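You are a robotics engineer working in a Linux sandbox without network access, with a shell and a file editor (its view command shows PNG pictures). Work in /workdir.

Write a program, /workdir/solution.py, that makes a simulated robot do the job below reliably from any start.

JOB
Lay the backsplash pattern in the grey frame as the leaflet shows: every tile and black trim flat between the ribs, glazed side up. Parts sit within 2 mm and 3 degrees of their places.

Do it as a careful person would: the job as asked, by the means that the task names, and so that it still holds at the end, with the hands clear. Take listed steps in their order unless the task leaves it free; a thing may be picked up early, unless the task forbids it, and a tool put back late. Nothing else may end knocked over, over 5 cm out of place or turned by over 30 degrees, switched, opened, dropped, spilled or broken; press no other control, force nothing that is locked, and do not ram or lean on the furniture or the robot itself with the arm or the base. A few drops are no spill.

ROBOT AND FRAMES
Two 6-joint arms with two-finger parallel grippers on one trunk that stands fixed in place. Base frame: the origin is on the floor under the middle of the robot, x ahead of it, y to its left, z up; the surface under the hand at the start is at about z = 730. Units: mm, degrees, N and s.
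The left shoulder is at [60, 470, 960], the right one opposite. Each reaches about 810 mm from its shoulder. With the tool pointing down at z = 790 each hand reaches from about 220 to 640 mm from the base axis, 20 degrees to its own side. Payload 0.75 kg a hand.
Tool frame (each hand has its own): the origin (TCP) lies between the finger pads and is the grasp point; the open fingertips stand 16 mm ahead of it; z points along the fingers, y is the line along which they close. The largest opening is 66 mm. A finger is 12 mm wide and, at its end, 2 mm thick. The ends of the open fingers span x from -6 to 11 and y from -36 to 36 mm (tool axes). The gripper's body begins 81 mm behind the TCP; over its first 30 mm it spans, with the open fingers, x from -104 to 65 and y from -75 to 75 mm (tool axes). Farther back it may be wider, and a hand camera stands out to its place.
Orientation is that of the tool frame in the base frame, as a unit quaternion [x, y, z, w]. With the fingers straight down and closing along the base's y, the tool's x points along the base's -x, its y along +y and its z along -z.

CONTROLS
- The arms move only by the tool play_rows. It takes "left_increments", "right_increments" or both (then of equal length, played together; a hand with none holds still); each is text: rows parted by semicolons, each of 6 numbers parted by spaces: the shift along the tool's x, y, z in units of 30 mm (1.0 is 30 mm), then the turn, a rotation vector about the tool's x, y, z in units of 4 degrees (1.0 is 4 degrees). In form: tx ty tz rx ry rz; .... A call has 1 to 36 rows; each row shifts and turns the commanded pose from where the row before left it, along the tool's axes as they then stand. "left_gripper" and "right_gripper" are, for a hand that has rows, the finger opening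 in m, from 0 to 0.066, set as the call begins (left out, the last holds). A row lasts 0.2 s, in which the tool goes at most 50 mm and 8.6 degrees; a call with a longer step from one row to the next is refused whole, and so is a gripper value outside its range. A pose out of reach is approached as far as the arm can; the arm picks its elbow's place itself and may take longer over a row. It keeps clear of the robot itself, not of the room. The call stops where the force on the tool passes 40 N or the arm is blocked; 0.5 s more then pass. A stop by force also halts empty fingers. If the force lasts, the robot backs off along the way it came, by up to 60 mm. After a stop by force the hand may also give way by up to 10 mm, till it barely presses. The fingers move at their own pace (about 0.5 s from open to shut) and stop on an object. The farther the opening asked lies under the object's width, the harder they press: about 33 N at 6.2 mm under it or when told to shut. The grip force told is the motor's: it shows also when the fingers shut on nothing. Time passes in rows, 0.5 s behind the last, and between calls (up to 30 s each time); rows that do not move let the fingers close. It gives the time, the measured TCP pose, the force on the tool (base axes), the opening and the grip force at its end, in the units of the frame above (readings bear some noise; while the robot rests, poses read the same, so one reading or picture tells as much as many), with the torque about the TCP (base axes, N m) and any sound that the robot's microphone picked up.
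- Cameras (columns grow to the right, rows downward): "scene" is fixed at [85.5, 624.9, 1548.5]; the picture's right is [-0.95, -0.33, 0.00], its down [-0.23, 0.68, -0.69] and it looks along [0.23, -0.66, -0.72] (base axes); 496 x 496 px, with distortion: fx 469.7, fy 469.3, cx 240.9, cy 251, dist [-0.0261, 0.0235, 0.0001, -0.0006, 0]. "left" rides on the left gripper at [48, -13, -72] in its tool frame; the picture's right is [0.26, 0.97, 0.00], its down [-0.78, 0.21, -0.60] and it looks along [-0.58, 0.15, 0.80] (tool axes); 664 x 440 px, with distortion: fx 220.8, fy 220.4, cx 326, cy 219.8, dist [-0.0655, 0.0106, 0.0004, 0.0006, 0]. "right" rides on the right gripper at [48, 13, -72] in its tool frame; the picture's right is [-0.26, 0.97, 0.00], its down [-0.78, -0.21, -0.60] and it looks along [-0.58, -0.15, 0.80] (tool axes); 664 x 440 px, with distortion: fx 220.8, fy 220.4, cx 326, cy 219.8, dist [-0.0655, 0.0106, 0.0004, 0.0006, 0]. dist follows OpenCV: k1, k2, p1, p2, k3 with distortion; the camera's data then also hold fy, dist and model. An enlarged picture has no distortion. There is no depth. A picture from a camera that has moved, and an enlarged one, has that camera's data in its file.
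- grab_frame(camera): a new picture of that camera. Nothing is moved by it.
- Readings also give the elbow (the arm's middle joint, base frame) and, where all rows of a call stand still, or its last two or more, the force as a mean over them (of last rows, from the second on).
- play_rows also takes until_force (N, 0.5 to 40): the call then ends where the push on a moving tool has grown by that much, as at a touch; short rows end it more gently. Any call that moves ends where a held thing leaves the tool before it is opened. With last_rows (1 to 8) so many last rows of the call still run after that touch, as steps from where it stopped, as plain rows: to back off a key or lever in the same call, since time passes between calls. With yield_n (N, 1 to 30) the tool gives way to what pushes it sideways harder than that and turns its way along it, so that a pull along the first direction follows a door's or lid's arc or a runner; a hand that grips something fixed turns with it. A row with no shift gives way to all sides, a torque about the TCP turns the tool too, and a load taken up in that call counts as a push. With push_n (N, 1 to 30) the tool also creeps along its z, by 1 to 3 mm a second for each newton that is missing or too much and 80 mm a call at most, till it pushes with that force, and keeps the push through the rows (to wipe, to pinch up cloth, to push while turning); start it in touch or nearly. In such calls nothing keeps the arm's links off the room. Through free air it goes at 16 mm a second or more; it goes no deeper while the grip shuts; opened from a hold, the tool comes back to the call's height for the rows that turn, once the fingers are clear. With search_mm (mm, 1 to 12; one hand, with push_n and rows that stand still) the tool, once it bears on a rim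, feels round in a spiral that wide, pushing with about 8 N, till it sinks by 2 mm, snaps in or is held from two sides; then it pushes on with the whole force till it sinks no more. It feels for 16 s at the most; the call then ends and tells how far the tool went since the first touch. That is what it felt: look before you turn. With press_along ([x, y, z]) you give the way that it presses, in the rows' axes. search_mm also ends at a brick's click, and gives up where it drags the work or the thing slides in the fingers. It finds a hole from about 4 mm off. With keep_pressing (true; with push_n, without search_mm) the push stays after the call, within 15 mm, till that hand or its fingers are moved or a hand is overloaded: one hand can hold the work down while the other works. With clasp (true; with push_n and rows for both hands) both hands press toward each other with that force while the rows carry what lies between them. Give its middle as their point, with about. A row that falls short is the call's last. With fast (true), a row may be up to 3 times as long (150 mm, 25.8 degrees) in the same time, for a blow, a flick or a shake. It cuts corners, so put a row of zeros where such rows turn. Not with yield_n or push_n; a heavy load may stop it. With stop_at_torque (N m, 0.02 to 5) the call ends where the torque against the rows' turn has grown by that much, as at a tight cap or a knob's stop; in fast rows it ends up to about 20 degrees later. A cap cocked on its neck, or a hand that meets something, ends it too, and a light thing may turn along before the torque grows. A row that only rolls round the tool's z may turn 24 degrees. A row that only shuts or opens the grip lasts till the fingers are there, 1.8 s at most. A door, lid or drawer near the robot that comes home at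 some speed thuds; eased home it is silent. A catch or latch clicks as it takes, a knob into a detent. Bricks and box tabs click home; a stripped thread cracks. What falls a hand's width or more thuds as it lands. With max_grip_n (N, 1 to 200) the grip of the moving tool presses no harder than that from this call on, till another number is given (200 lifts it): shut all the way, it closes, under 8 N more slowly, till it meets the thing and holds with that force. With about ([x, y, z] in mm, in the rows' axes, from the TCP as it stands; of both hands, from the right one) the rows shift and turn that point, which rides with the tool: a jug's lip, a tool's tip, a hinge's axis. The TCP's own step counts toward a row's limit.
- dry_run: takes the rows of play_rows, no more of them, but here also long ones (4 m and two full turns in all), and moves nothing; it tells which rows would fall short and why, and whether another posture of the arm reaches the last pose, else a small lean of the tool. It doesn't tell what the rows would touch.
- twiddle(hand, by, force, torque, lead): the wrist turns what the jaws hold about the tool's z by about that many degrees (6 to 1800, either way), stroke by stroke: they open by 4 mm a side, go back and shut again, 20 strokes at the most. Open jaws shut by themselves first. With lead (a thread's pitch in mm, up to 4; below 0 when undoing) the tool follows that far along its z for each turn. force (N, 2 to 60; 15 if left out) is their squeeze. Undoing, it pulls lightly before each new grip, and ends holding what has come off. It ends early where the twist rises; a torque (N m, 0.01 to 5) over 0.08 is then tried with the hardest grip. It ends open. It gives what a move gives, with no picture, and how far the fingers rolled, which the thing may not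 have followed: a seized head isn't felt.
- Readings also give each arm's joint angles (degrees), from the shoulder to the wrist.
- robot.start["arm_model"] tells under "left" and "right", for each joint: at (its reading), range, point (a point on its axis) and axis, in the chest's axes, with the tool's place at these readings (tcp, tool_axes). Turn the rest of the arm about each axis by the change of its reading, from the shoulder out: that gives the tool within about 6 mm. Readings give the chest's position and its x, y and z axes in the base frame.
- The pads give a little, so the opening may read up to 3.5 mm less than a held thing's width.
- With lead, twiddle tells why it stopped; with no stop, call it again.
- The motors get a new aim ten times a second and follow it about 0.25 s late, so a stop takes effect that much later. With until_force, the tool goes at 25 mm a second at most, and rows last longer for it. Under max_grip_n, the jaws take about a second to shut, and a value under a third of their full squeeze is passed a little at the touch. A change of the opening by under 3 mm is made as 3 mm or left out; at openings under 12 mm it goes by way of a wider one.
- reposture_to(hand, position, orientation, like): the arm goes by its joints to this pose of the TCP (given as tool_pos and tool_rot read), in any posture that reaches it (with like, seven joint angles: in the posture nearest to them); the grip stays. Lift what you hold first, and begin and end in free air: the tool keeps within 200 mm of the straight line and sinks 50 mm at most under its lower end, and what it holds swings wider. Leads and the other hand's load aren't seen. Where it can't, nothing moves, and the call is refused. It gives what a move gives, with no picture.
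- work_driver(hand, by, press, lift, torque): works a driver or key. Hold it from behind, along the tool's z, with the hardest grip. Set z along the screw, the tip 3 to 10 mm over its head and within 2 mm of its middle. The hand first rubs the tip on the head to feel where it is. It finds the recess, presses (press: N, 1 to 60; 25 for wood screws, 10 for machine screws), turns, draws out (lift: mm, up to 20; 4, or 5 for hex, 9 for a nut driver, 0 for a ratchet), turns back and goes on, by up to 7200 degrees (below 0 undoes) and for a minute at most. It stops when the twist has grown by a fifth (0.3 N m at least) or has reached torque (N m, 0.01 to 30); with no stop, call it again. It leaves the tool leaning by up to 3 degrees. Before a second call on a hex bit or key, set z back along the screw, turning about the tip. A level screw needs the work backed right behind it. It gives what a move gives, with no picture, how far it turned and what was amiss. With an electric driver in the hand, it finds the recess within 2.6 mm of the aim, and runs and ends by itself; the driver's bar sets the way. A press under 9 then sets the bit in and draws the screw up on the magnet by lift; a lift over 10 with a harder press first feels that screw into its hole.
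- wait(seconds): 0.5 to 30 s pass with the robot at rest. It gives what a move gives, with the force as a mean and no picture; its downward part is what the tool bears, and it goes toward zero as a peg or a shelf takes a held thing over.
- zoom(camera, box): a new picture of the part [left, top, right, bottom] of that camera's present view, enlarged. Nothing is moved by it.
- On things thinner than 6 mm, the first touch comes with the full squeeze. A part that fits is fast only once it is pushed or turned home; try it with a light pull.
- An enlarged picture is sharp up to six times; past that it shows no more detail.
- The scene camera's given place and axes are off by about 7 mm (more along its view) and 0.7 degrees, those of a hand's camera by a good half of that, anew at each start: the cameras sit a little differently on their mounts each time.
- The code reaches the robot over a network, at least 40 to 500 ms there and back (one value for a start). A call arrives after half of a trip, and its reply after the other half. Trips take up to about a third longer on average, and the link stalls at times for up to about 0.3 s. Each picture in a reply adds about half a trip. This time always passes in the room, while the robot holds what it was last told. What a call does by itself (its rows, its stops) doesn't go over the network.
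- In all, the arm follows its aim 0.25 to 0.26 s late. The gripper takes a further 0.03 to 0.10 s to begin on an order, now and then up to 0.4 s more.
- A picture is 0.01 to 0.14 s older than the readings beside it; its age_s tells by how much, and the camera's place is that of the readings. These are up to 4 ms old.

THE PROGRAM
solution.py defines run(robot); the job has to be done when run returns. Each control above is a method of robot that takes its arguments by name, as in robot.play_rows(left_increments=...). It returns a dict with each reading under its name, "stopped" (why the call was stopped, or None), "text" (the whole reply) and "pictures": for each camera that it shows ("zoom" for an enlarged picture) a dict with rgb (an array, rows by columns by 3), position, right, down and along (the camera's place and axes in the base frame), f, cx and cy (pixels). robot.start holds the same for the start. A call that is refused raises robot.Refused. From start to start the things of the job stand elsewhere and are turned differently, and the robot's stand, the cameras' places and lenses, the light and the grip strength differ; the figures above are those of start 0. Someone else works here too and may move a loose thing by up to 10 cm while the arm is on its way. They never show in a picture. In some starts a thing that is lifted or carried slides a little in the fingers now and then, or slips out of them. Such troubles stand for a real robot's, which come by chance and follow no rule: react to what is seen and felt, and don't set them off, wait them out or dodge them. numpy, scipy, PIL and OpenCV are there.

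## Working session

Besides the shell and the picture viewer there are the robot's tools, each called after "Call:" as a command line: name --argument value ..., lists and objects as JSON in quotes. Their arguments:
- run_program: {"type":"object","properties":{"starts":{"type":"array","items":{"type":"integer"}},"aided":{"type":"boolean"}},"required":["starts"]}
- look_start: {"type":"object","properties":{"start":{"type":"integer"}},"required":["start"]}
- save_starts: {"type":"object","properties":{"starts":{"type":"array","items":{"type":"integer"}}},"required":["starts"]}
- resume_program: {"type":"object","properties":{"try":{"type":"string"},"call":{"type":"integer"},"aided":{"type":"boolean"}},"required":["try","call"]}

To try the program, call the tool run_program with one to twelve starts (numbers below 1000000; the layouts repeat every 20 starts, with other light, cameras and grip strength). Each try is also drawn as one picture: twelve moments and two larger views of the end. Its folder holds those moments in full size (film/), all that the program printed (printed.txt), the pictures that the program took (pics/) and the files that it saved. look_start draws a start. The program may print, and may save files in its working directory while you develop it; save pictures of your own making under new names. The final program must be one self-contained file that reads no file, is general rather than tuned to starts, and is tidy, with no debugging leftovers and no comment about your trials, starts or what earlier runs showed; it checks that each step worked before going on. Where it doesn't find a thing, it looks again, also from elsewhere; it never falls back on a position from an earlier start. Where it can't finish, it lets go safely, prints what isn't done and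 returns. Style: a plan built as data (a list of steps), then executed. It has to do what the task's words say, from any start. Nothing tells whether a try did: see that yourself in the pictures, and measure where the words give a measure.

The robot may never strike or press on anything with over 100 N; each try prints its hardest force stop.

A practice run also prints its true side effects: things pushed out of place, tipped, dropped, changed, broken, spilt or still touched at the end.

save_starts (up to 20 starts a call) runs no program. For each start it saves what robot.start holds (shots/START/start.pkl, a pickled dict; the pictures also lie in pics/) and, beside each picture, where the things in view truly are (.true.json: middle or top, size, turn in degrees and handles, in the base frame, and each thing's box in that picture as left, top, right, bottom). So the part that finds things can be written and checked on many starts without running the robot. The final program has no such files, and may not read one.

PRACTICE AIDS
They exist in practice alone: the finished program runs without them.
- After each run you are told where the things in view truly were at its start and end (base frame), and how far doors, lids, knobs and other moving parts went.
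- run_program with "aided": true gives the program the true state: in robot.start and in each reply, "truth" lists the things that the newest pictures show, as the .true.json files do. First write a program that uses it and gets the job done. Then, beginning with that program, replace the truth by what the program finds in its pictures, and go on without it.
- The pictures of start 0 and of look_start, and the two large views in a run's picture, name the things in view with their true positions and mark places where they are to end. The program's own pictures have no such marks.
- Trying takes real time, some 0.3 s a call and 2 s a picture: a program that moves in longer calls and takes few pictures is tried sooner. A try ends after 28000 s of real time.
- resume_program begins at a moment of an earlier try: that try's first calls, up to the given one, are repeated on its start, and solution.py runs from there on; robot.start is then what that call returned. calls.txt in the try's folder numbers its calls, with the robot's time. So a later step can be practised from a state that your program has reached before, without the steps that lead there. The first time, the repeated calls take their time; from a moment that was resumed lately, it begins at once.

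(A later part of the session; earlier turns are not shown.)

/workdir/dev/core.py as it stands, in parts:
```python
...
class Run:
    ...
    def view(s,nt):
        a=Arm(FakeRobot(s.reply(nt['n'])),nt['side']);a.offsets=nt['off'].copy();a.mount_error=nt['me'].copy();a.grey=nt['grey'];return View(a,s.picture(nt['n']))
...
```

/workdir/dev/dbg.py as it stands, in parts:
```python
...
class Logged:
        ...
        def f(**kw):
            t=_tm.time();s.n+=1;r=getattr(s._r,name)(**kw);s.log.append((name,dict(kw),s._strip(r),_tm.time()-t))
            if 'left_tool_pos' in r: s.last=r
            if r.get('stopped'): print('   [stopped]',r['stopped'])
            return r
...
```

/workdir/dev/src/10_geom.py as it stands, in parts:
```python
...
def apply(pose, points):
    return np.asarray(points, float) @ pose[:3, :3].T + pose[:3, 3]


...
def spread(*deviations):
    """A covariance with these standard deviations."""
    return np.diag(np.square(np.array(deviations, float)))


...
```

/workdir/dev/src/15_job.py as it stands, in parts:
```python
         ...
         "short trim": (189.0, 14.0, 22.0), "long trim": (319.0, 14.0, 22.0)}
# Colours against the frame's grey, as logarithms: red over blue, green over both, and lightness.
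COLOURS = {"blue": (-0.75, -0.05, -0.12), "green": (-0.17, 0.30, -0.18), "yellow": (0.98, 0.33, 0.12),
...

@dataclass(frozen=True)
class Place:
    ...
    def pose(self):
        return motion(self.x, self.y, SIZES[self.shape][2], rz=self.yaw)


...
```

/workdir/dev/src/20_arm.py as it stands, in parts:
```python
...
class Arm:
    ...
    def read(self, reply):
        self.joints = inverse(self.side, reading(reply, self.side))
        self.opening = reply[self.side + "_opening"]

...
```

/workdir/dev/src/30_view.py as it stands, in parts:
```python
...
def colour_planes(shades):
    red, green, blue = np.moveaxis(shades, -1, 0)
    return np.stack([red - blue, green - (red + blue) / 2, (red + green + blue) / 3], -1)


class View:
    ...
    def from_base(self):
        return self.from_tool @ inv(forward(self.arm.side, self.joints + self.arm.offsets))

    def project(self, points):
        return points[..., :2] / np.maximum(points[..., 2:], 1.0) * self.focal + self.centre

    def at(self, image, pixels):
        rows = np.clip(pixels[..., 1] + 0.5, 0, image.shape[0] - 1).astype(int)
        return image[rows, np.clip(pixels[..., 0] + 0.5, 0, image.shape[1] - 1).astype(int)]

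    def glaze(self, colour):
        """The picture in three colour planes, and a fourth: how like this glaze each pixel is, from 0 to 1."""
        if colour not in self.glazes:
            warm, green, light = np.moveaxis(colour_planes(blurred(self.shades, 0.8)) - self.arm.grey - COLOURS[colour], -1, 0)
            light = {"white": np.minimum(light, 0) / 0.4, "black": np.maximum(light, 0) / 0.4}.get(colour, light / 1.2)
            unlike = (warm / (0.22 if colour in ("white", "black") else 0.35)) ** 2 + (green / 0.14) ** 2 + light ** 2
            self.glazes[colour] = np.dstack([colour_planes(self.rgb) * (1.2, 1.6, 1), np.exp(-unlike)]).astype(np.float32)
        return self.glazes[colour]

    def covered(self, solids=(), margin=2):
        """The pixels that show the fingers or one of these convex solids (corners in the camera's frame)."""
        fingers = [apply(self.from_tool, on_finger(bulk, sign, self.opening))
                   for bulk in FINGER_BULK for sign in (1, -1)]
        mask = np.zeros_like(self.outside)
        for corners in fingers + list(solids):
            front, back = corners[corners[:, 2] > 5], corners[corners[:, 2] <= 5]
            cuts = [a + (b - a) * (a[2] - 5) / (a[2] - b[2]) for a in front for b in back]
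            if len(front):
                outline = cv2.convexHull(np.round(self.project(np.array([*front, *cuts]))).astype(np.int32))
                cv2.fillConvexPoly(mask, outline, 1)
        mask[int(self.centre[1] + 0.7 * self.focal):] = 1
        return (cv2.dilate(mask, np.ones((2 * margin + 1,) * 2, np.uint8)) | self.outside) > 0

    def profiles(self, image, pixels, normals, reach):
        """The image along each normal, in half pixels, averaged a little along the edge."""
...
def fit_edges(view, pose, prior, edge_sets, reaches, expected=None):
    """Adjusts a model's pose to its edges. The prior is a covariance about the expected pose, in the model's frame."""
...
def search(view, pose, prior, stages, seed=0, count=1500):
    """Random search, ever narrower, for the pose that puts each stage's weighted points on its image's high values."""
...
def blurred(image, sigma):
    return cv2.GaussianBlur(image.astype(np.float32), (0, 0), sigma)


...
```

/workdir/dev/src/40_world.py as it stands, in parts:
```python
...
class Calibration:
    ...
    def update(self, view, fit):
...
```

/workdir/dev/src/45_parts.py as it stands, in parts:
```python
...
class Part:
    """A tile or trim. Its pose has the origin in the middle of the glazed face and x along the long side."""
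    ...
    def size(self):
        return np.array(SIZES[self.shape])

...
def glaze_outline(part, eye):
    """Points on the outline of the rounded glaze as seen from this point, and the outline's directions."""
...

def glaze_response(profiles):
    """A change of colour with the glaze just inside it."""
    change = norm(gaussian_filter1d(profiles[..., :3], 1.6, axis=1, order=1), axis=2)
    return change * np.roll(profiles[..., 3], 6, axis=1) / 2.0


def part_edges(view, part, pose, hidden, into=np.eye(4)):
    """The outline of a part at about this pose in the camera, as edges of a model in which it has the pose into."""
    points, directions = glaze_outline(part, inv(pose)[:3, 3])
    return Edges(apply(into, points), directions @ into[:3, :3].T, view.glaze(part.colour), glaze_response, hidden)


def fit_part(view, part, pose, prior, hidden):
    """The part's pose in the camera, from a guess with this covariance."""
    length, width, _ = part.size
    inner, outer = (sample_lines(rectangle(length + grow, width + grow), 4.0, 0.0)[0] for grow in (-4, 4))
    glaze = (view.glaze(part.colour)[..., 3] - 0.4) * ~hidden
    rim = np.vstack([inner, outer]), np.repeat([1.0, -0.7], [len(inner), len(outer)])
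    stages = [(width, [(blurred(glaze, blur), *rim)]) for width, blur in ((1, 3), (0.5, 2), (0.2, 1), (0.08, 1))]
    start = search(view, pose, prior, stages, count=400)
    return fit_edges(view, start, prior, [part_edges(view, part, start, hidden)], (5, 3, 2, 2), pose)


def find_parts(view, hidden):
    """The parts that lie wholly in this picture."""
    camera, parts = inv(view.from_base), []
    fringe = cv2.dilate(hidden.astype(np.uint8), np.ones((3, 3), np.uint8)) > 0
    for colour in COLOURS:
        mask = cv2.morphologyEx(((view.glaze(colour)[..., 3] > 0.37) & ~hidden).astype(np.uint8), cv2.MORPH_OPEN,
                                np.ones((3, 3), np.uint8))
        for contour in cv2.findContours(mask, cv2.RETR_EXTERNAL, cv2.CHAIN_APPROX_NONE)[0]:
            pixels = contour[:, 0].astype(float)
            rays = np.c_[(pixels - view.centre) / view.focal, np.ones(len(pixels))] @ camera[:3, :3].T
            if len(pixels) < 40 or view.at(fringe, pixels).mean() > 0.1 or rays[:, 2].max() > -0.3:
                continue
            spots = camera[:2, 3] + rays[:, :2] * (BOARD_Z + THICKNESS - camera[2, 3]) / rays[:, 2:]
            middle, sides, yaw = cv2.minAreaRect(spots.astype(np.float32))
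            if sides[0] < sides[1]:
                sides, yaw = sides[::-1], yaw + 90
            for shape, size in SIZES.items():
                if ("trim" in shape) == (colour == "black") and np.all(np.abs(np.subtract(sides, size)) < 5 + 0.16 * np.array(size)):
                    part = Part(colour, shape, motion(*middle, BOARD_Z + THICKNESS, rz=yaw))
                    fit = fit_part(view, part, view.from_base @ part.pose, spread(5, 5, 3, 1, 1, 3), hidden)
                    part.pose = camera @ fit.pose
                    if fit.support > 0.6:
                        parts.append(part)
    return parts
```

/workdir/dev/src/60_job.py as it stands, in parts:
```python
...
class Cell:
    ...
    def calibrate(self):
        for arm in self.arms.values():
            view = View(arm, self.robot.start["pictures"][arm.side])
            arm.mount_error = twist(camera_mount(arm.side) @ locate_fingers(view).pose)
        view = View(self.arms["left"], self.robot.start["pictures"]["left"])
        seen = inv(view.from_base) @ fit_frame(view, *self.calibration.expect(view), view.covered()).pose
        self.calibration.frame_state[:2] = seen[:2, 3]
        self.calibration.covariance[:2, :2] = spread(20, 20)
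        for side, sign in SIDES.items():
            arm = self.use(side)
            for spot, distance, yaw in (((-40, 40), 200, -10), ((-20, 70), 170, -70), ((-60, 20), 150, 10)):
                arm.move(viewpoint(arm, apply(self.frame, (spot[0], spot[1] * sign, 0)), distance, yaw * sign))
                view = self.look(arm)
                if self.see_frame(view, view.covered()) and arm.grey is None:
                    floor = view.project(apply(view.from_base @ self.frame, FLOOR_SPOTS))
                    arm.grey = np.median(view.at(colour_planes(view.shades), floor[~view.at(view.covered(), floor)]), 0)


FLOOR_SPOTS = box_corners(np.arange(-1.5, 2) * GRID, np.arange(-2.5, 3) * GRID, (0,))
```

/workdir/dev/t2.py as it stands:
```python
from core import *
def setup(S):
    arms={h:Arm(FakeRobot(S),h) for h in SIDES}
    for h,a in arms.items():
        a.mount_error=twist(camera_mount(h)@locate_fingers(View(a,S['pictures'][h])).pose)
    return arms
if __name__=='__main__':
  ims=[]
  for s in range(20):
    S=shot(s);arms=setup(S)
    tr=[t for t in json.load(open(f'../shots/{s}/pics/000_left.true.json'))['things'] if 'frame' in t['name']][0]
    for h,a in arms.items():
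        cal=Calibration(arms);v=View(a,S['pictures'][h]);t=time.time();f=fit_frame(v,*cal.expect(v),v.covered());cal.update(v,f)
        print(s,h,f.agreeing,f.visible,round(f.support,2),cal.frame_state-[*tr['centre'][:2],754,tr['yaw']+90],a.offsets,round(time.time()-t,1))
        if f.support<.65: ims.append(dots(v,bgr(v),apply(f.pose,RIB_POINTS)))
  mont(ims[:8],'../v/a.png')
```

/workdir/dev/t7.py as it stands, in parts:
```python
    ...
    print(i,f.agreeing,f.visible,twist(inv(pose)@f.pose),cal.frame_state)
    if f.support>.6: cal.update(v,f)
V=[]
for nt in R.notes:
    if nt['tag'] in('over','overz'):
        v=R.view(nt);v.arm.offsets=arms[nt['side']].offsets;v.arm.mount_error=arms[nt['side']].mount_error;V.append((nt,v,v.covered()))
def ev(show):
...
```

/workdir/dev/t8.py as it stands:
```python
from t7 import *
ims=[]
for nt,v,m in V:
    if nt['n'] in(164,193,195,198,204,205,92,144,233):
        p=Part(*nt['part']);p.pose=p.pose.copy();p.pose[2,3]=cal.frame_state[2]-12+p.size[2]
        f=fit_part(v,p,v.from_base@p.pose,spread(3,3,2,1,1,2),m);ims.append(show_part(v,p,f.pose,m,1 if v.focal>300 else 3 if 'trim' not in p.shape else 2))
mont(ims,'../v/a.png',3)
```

View /workdir/v/a.png

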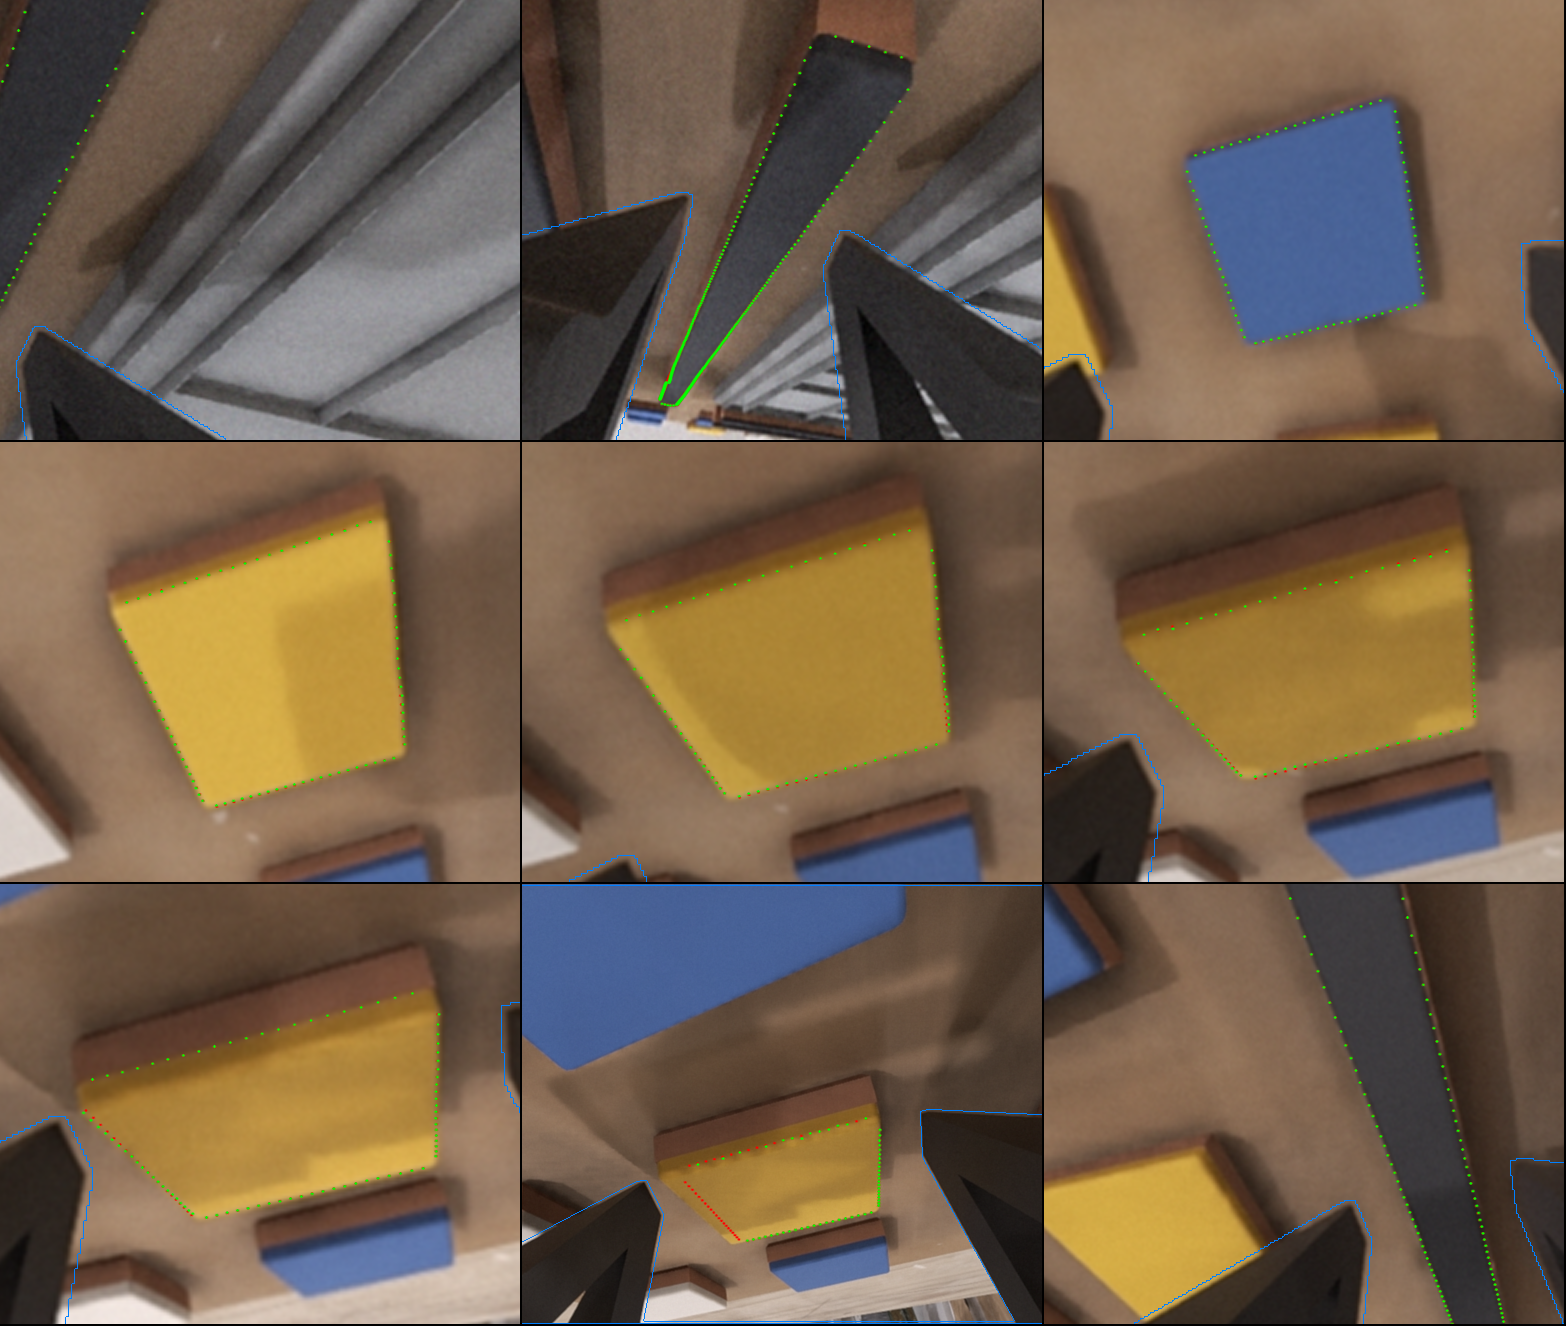

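```bash
cd /workdir/dev; python3 - <<'E'
s=open('src/15_job.py').read()
a=s.index('# Colours against');b=s.index('@dataclass')
s=s[:a]+'''# The glazes' colours against the frame's grey, and the limits that tell them apart. The limits are logarithms:
# of red over blue, of green over both, and of the lightness.
GLAZES = {"blue": ((0.6, 0.85, 1.3), ((-9, -0.38), (-0.3, 0.12), (-9, 9))),
          "green": ((0.7, 1.05, 0.8), ((-0.6, 0.25), (0.16, 9), (-9, 9))),
          "yellow": ((1.65, 1.4, 0.6), ((0.5, 9), (0.16, 9), (-9, 9))),
          "white": ((1.6, 1.6, 1.6), ((-0.3, 0.19), (-0.12, 0.12), (0.12, 9))),
          "black": ((0.4, 0.4, 0.43), ((-0.4, 0.2), (-0.15, 0.13), (-9, -0.5)))}


'''+s[b:]
open('src/15_job.py','w').write(s)
s=open('src/30_view.py').read()
a=s.index('    def glaze(self');b=s.index('    def covered')
s=s[:a]+'''    def glaze(self, colour):
        """The colours with this glaze's shading played down, and a fourth plane: how like the glaze each pixel is."""
        if colour not in self.glazes:
            tint, limits = map(np.array, GLAZES[colour])
            planes = colour_planes(blurred(self.shades, 0.8) - np.log(self.arm.grey + 5))
            inside = (np.minimum(planes - limits[:, 0], limits[:, 1] - planes) / (0.1, 0.06, 0.15)).min(2)
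            shading = tint * self.arm.grey / norm(tint * self.arm.grey)
            colours = self.rgb - 0.7 * (self.rgb @ shading)[..., None] * shading
            self.glazes[colour] = np.dstack([colours, np.clip(0.5 + inside / 2, 0, 1)]).astype(np.float32)
        return self.glazes[colour]

'''+s[b:]
open('src/30_view.py','w').write(s)
s=open('src/45_parts.py').read()
s=s.replace("    return change * np.roll(profiles[..., 3], 6, axis=1) / 2.0","    return change * np.max([np.roll(profiles[..., 3], k, axis=1) for k in (3, 4, 5, 6)], 0) / 0.8").replace("COLOURS","GLAZES")
open('src/45_parts.py','w').write(s)
s=open('src/60_job.py').read()
s=s.replace("view.at(colour_planes(view.shades), floor","view.at(view.rgb, floor")
open('src/60_job.py','w').write(s)
s=open('t7.py').read()
s=s.replace("    if f.support>.6: cal.update(v,f)\n","""    if f.support>.6: cal.update(v,f)
    if a.grey is None: fl=v.project(apply(f.pose,FLOOR_SPOTS));a.grey=np.median(v.at(v.rgb,fl[~v.at(v.covered(),fl)]),0)
""").replace("V.append(","v.arm.grey=arms[nt['side']].grey;V.append(")
open('t7.py','w').write(s)
E
python3 t7.py | tail -54; python3 t8.py >/dev/null
```

```text
3 1.3 0.1 [-1.35  0.57  0.04  0.95] [1.49 1.4  0.36 0.09]
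2.5 1.3 0.1 [-1.33  0.42  0.01  0.95] [1.48 1.27 0.37 0.09]
3.5 1.3 0.1 [-1.38  0.63  0.06  0.95] [1.49 1.4  0.42 0.09]
3 0.8 0.1 [-1.61  0.69  0.04  0.95] [1.18 1.52 0.36 0.08]
3 1.8 0.1 [-0.97  0.56  0.06  0.95] [1.47 1.37 0.37 0.09]
3 1.3 0.5 [-1.03  0.35  0.09  0.94] [1.66 1.41 0.5  0.11]
30 over white long [409.13 360.53 754.04] [-0.35 -0.01  0.77  1.  ] 2.44 132
32 over white long [409.56 360.96 753.67] [-0.72  0.01  0.49  1.  ] 2.42 132
33 overz white long [409.6  361.29 753.96] [-0.43 -0.08  0.28  1.  ] 2.44 132
35 over white long [409.68 360.95 753.67] [-0.72 -0.07  0.44  1.  ] 2.45 132
38 over white long [409.95 361.01 754.07] [-0.32 -0.35  0.39  1.  ] 2.41 132
39 overz white long [409.91 361.14 754.16] [-0.23 -0.26  0.43  0.79] 2.45 116
57 over green long [527.39 360.   753.92] [-0.47 -0.3   0.47  0.99] -0.71 126
59 over green long [527.62 360.14 753.85] [-0.54 -0.26  0.34  1.  ] -1.04 132
60 overz green long [527.54 360.31 754.69] [ 0.3  -0.26  0.14  1.  ] -0.71 129
62 over green long [527.55 359.81 754.33] [-0.06 -0.18  0.26  1.  ] -0.95 132
66 over green long [527.67 360.16 754.48] [ 0.09 -0.44  0.16  1.  ] -0.69 132
67 overz green long [528.4  359.99 754.19] [-0.21 -0.18  0.23  0.85] -0.64 132
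85 over black long trim [300.04  39.09 762.82] [-1.57 -0.8  -0.92  0.99] 89.46 230
87 over black long trim [300.28  40.93 763.33] [-1.06  0.04 -0.48  1.  ] 89.48 229
88 overz black long trim [300.41  41.31 764.27] [-0.12  0.01 -0.2   1.  ] 89.43 175
90 over black long trim [300.06  43.22 763.91] [-0.48  0.02 -0.48  0.98] 89.36 231
92 over black long trim [300.05  44.94 763.89] [-0.5   0.09 -0.34  1.  ] 89.1 233
93 overz black long trim [300.43  46.6  764.26] [-0.13  0.01 -0.3   1.  ] 89.47 129
111 over black long trim [298.24  40.26 763.36] [-1.03 -0.18 -0.91  0.98] 89.23 273
113 over black long trim [298.28  42.02 763.57] [-0.82  0.05 -0.68  0.96] 89.26 289
114 overz black long trim [298.47  42.56 763.98] [-0.41 -0.03 -0.56  1.  ] 89.27 280
116 over black long trim [298.67  42.13 763.23] [-1.16  0.01 -0.55  0.96] 89.29 295
118 over black long trim [298.3   41.89 763.03] [-1.37  0.01 -0.65  0.95] 89.21 296
119 overz black long trim [298.32  41.62 763.87] [-0.52  0.02 -0.47  1.  ] 89.24 212
137 over black long trim [300.84  41.15 763.08] [-1.31 -0.   -0.79  0.97] 89.32 326
139 over black long trim [301.62  40.88 762.51] [-1.88  0.13 -0.67  1.  ] 89.47 326
140 overz black long trim [301.36  40.99 763.27] [-1.12 -0.02 -0.55  0.97] 89.41 317
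142 over black long trim [301.66  38.31 762.12] [-2.27  0.08 -0.67  0.99] 89.39 326
144 over black long trim [301.19  39.77 761.85] [-2.54  0.08 -0.61  0.98] 89.34 326
145 overz black long trim [300.89  38.96 762.42] [-1.97  0.19 -0.7   0.98] 89.33 199
164 over blue square [ 361.76 -289.84  752.41] [-1.98  0.14 -0.2   1.  ] 92.58 84
166 over blue square [ 362.67 -289.2   752.8 ] [-1.59 -0.04 -0.42  1.  ] 92.72 84
167 overz blue square [ 362.79 -289.17  752.99] [-1.4  -0.58 -0.43  1.  ] 92.71 84
169 over blue square [ 362.9  -289.01  753.45] [-0.94 -0.1  -0.17  1.  ] 92.67 84
174 over blue square [ 362.91 -289.54  753.75] [-0.64 -0.05 -0.21  1.  ] 92.74 84
175 overz blue square [ 362.72 -289.25  753.68] [-0.71 -0.47 -0.25  1.  ] 92.68 84
193 over yellow square [ 440.66 -286.22  751.02] [-3.37  3.01 -0.02  0.99] 87.12 84
195 over yellow square [ 440.56 -286.76  751.18] [-3.21  3.41 -0.05  0.92] 87.06 84
196 overz yellow square [ 440.01 -286.77  751.57] [-2.82  3.36 -0.42  0.86] 87.17 84
198 over yellow square [ 441.25 -287.49  751.42] [-2.97  3.27 -0.25  0.94] 87.14 84
204 over yellow square [ 441.83 -287.74  751.27] [-3.12  3.17 -0.35  0.9 ] 87.32 84
205 overz yellow square [ 448.   -287.04  748.3 ] [-6.09  1.   -0.62  0.65] 87.05 84
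223 over black short trim [ 453.53 -219.35  759.57] [-4.82  0.28  0.62  0.95] -0.27 166
225 over black short trim [ 449.28 -219.31  760.33] [-4.06 -0.01  1.49  0.98] -0.37 157
226 overz black short trim [ 455.48 -219.11  762.09] [-2.3  -0.06  0.81  0.92] -0.35 155
228 over black short trim [ 447.56 -219.31  761.03] [-3.37 -0.02  1.21  1.  ] -0.4 163
233 over black short trim [ 448.52 -219.27  761.71] [-2.68  0.02  1.21  1.  ] -0.42 163
234 overz black short trim [ 453.85 -218.51  762.88] [-1.51 -0.03  0.69  1.  ] -0.3 114
```

```bash
cd /workdir/dev; cat > t9.py <<'E'
from t7 import *
for nt,v,m in V:
    if nt['n'] in(198,205):
        p=Part(*nt['part']);p.pose=p.pose.copy();p.pose[2,3]=cal.frame_state[2]-12+p.size[2]
        f=fit_part(v,p,v.from_base@p.pose,spread(3,3,2,1,1,2),m);e=part_edges(v,p,f.pose,m)
        u=v.project(apply(f.pose,e.points));i=np.argsort(u[:,1])[10];t=v.project(apply(f.pose,e.points[i]+.1*e.directions[i]))-u[i];n=t[::-1]*(-1,1)/norm(t)
        pr=v.profiles(e.image,u[i][None],n[None],14);rg=v.profiles(v.rgb,u[i][None],n[None],14)[0];r=glaze_response(pr)[0]
        print(v.arm.grey)
        for k in range(16,57,2): print(k/2-14,rg[k].round(),colour_planes(np.log(rg[k]+5)-np.log(v.arm.grey+5)),pr[0,k,3].round(2),r[k].round(1))
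E
python3 t9.py | tail -44
```

```text
[138.97 133.93 132.4 ]
-6.0 [153. 114.  48.] [ 1.04  0.27 -0.33] 1.0 0.2
-5.0 [152. 113.  48.] [ 1.05  0.28 -0.35] 1.0 1.1
-4.0 [148. 109.  43.] [ 1.1   0.29 -0.39] 1.0 1.4
-3.0 [146. 106.  42.] [ 1.13  0.29 -0.42] 1.0 1.0
-2.0 [143. 103.  40.] [ 1.14  0.29 -0.45] 1.0 1.1
-1.0 [138.  99.  38.] [ 1.15  0.29 -0.48] 1.0 1.6
0.0 [131.  92.  35.] [ 1.18  0.29 -0.55] 1.0 2.1
1.0 [123.  84.  31.] [ 1.22  0.29 -0.63] 1.0 1.8
2.0 [117.  80.  29.] [ 1.23  0.29 -0.69] 1.0 1.3
3.0 [112.  78.  27.] [ 1.25  0.31 -0.73] 1.0 0.7
4.0 [111.  77.  28.] [ 1.22  0.29 -0.72] 1.0 1.4
5.0 [112.  78.  32.] [ 1.11  0.25 -0.68] 1.02 2.3
6.0 [110.  76.  35.] [ 1.    0.19 -0.66] 0.7 2.8
7.0 [102.  69.  37.] [ 0.89  0.11 -0.71] 0.11 3.1
8.0 [95. 61. 38.] [ 0.8   0.02 -0.76] -0.02 2.6
9.0 [93. 59. 41.] [ 0.71 -0.03 -0.75] -0.0 1.2
10.0 [92. 59. 43.] [ 0.67 -0.05 -0.74] 0.0 0.1
11.0 [92. 58. 42.] [ 0.67 -0.05 -0.75] 0.0 0.0
12.0 [92. 59. 42.] [ 0.67 -0.04 -0.74] 0.0 0.0
13.0 [92. 59. 43.] [ 0.65 -0.04 -0.74] 0.0 0.0
14.0 [91. 59. 43.] [ 0.64 -0.05 -0.75] 0.0 0.0
[138.97 133.93 132.4 ]
-6.0 [178. 134.  53.] [ 1.09  0.31 -0.21] 1.0 0.2
-5.0 [177. 133.  54.] [ 1.09  0.3  -0.21] 1.0 0.4
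-4.0 [176. 133.  54.] [ 1.07  0.3  -0.21] 1.0 0.6
-3.0 [176. 133.  56.] [ 1.05  0.29 -0.2 ] 1.0 0.7
-2.0 [172. 129.  53.] [ 1.06  0.29 -0.23] 1.0 1.6
-1.0 [166. 122.  50.] [ 1.08  0.28 -0.28] 1.0 2.4
0.0 [155. 113.  45.] [ 1.12  0.29 -0.36] 1.0 3.2
1.0 [143. 101.  38.] [ 1.18  0.3  -0.47] 1.0 2.8
2.0 [134.  94.  34.] [ 1.22  0.3  -0.54] 1.0 1.4
3.0 [132.  92.  34.] [ 1.19  0.29 -0.55] 1.0 0.8
4.0 [132.  93.  37.] [ 1.14  0.28 -0.53] 1.0 0.6
5.0 [131.  94.  37.] [ 1.14  0.28 -0.53] 1.0 0.0
6.0 [132.  93.  36.] [ 1.15  0.28 -0.54] 1.0 0.3
7.0 [133.  94.  37.] [ 1.15  0.27 -0.52] 1.0 0.2
8.0 [134.  94.  37.] [ 1.14  0.27 -0.52] 1.0 0.1
9.0 [133.  94.  37.] [ 1.15  0.28 -0.52] 1.0 0.1
10.0 [133.  95.  37.] [ 1.14  0.28 -0.52] 1.0 0.6
11.0 [133.  95.  38.] [ 1.12  0.27 -0.51] 1.02 1.8
12.0 [132.  93.  42.] [ 1.01  0.21 -0.49] 0.82 3.5
13.0 [125.  87.  47.] [ 0.87  0.12 -0.49] 0.18 3.7
14.0 [116.  77.  48.] [ 0.77  0.03 -0.55] -0.02 1.0
```

```bash
cd /workdir/dev; python3 - <<'E'
s=open('src/45_parts.py').read()
a=s.index('def glaze_response');b=s.index('def part_edges')
s=s[:a]+'''def glaze_response(profiles):
    """A change of colour with the glaze just inside it and, preferably, none outside."""
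    change = norm(gaussian_filter1d(profiles[..., :3], 1.6, axis=1, order=1), axis=2)
    inside = np.max([np.roll(profiles[..., 3], k, axis=1) for k in (3, 4, 5, 6)], 0)
    outside = np.min([np.roll(profiles[..., 3], -k, axis=1) for k in (3, 4, 5, 6)], 0)
    return change * inside * (1 - 0.8 * outside) / 0.8


'''+s[b:]
a=s.index('def fit_part');b=s.index('def find_parts')
s=s[:a]+'''def fit_part(view, part, pose, prior, hidden):
    """The part's pose in the camera, from a guess with this covariance."""
    eye = inv(pose)[:3, 3]
    points, directions = (values[::2] for values in glaze_outline(part, eye))
    outward = np.cross(directions, eye - points) * 2.5 / view.focal
    glaze = (view.glaze(part.colour)[..., 3] - 0.5) * ~hidden
    rim = np.vstack([points - outward, points + outward]), np.repeat([1.0, -0.8], len(points))
    stages = [(width, [(blurred(glaze, blur), *rim)]) for width, blur in ((1, 5), (0.5, 3), (0.25, 2), (0.1, 1.5))]
    start = search(view, pose, prior, stages, count=400)
    start = fit_edges(view, start, prior, [part_edges(view, part, start, hidden)], (10, 6), pose).pose
    return fit_edges(view, start, prior, [part_edges(view, part, start, hidden)], (4, 3, 2), pose)


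'''+s[b:]
open('src/45_parts.py','w').write(s)
E
python3 t7.py | tail -54; python3 t8.py >/dev/null
```

```text
3 1.3 0.1 [-1.3   0.01 -0.11  0.97] [1.28 0.51 0.44 0.11]
2.5 1.3 0.1 [-1.26 -0.14 -0.14  0.96] [1.28 0.44 0.42 0.11]
3.5 1.3 0.1 [-1.33  0.16 -0.07  0.97] [1.28 0.63 0.45 0.11]
3 0.8 0.1 [-1.55  0.   -0.11  0.98] [1.01 0.51 0.4  0.05]
3 1.8 0.1 [-0.78 -0.03 -0.08  0.98] [0.95 0.45 0.44 0.05]
3 1.3 0.5 [-1.14 -0.4  -0.23  0.95] [1.31 0.65 0.37 0.11]
30 over white long [409.15 360.65 753.71] [-0.68 -0.12  0.51  1.  ] 2.41 132
32 over white long [409.56 361.07 753.48] [-0.91 -0.11  0.33  1.  ] 2.39 132
33 overz white long [409.6  361.29 753.96] [-0.43 -0.08  0.28  1.  ] 2.44 132
35 over white long [409.69 360.95 753.65] [-0.74 -0.07  0.43  1.  ] 2.44 132
38 over white long [409.87 361.01 754.09] [-0.3  -0.4   0.34  1.  ] 2.4 132
39 overz white long [409.82 361.28 754.06] [-0.33 -0.69  0.34  0.78] 2.43 116
57 over green long [527.53 360.13 753.62] [-0.77 -0.42  0.32  0.99] -0.73 126
59 over green long [527.63 360.15 753.83] [-0.56 -0.27  0.35  1.  ] -1.04 132
60 overz green long [527.55 360.31 754.67] [ 0.28 -0.27  0.14  1.  ] -0.71 129
62 over green long [527.71 359.95 754.15] [-0.24 -0.24  0.18  1.  ] -0.98 132
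66 over green long [527.7  360.17 754.45] [ 0.06 -0.44  0.16  1.  ] -0.69 132
67 overz green long [527.53 359.99 754.3 ] [-0.09 -0.32  0.01  1.  ] -0.69 132
85 over black long trim [300.05  38.93 762.78] [-1.61 -0.8  -0.95  0.99] 89.47 231
87 over black long trim [300.29  40.76 763.26] [-1.13  0.05 -0.48  1.  ] 89.48 229
88 overz black long trim [300.41  41.31 764.25] [-0.14  0.01 -0.21  1.  ] 89.44 175
90 over black long trim [300.08  43.13 763.85] [-0.54  0.02 -0.47  0.97] 89.36 231
92 over black long trim [300.05  44.56 763.88] [-0.51  0.11 -0.38  1.  ] 89.11 233
93 overz black long trim [300.44  46.6  764.24] [-0.15  0.01 -0.3   1.  ] 89.47 129
111 over black long trim [298.27  40.09 763.22] [-1.17 -0.17 -0.89  0.97] 89.23 273
113 over black long trim [298.29  41.83 763.52] [-0.87  0.06 -0.69  0.96] 89.26 289
114 overz black long trim [298.47  42.44 763.96] [-0.43 -0.02 -0.56  1.  ] 89.28 280
116 over black long trim [298.68  42.02 763.2 ] [-1.19  0.03 -0.56  0.96] 89.3 295
118 over black long trim [298.32  41.64 762.99] [-1.4   0.04 -0.67  0.95] 89.22 296
119 overz black long trim [298.33  41.62 763.84] [-0.55  0.02 -0.47  1.  ] 89.24 213
137 over black long trim [300.87  41.1  762.98] [-1.41  0.   -0.77  0.97] 89.32 326
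139 over black long trim [301.64  40.85 762.46] [-1.93  0.15 -0.66  1.  ] 89.48 326
140 overz black long trim [301.38  40.99 763.21] [-1.18 -0.03 -0.56  0.97] 89.42 317
142 over black long trim [301.67  40.3  762.2 ] [-2.19  0.12 -0.63  1.  ] 89.37 326
144 over black long trim [301.21  40.95 761.86] [-2.53  0.13 -0.59  1.  ] 89.33 326
145 overz black long trim [300.91  39.61 762.37] [-2.02  0.08 -0.71  0.97] 89.34 200
164 over blue square [ 361.79 -289.87  752.3 ] [-2.1   0.06 -0.22  1.  ] 92.58 84
166 over blue square [ 362.7  -289.22  752.71] [-1.68 -0.11 -0.41  1.  ] 92.71 84
167 overz blue square [ 362.79 -289.17  752.96] [-1.43 -0.6  -0.43  1.  ] 92.71 84
169 over blue square [ 362.91 -289.03  753.39] [-1.   -0.15 -0.19  1.  ] 92.68 84
174 over blue square [ 362.92 -289.56  753.7 ] [-0.69 -0.09 -0.23  1.  ] 92.76 84
175 overz blue square [ 362.73 -289.25  753.67] [-0.72 -0.47 -0.26  1.  ] 92.68 84
193 over yellow square [ 439.06 -286.15  751.47] [-2.92  0.47 -0.38  0.98] 87.3 84
195 over yellow square [ 438.33 -286.66  751.7 ] [-2.69  0.97 -0.71  1.  ] 87.46 84
196 overz yellow square [ 438.03 -286.69  751.95] [-2.44  0.74 -0.73  1.  ] 87.43 84
198 over yellow square [ 438.38 -287.39  751.83] [-2.56  0.89 -0.78  0.99] 87.43 84
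204 over yellow square [ 438.39 -287.66  751.63] [-2.76  0.72 -0.66  0.99] 87.15 84
205 overz yellow square [ 446.29 -290.15  748.98] [-5.41  1.16 -0.96  0.5 ] 87.77 84
223 over black short trim [ 448.56 -219.4   759.  ] [-5.39  0.33  1.34  1.  ] -0.34 161
225 over black short trim [ 449.5  -219.32  760.2 ] [-4.19 -0.02  1.51  0.98] -0.37 157
226 overz black short trim [ 446.25 -219.07  762.06] [-2.33  0.05  1.21  0.99] -0.4 145
228 over black short trim [ 447.84 -219.32  760.94] [-3.46 -0.02  1.28  1.  ] -0.41 163
233 over black short trim [ 448.74 -219.28  761.65] [-2.74  0.02  1.24  1.  ] -0.43 163
234 overz black short trim [ 453.85 -218.52  762.86] [-1.53 -0.03  0.7   1.  ] -0.31 114
```

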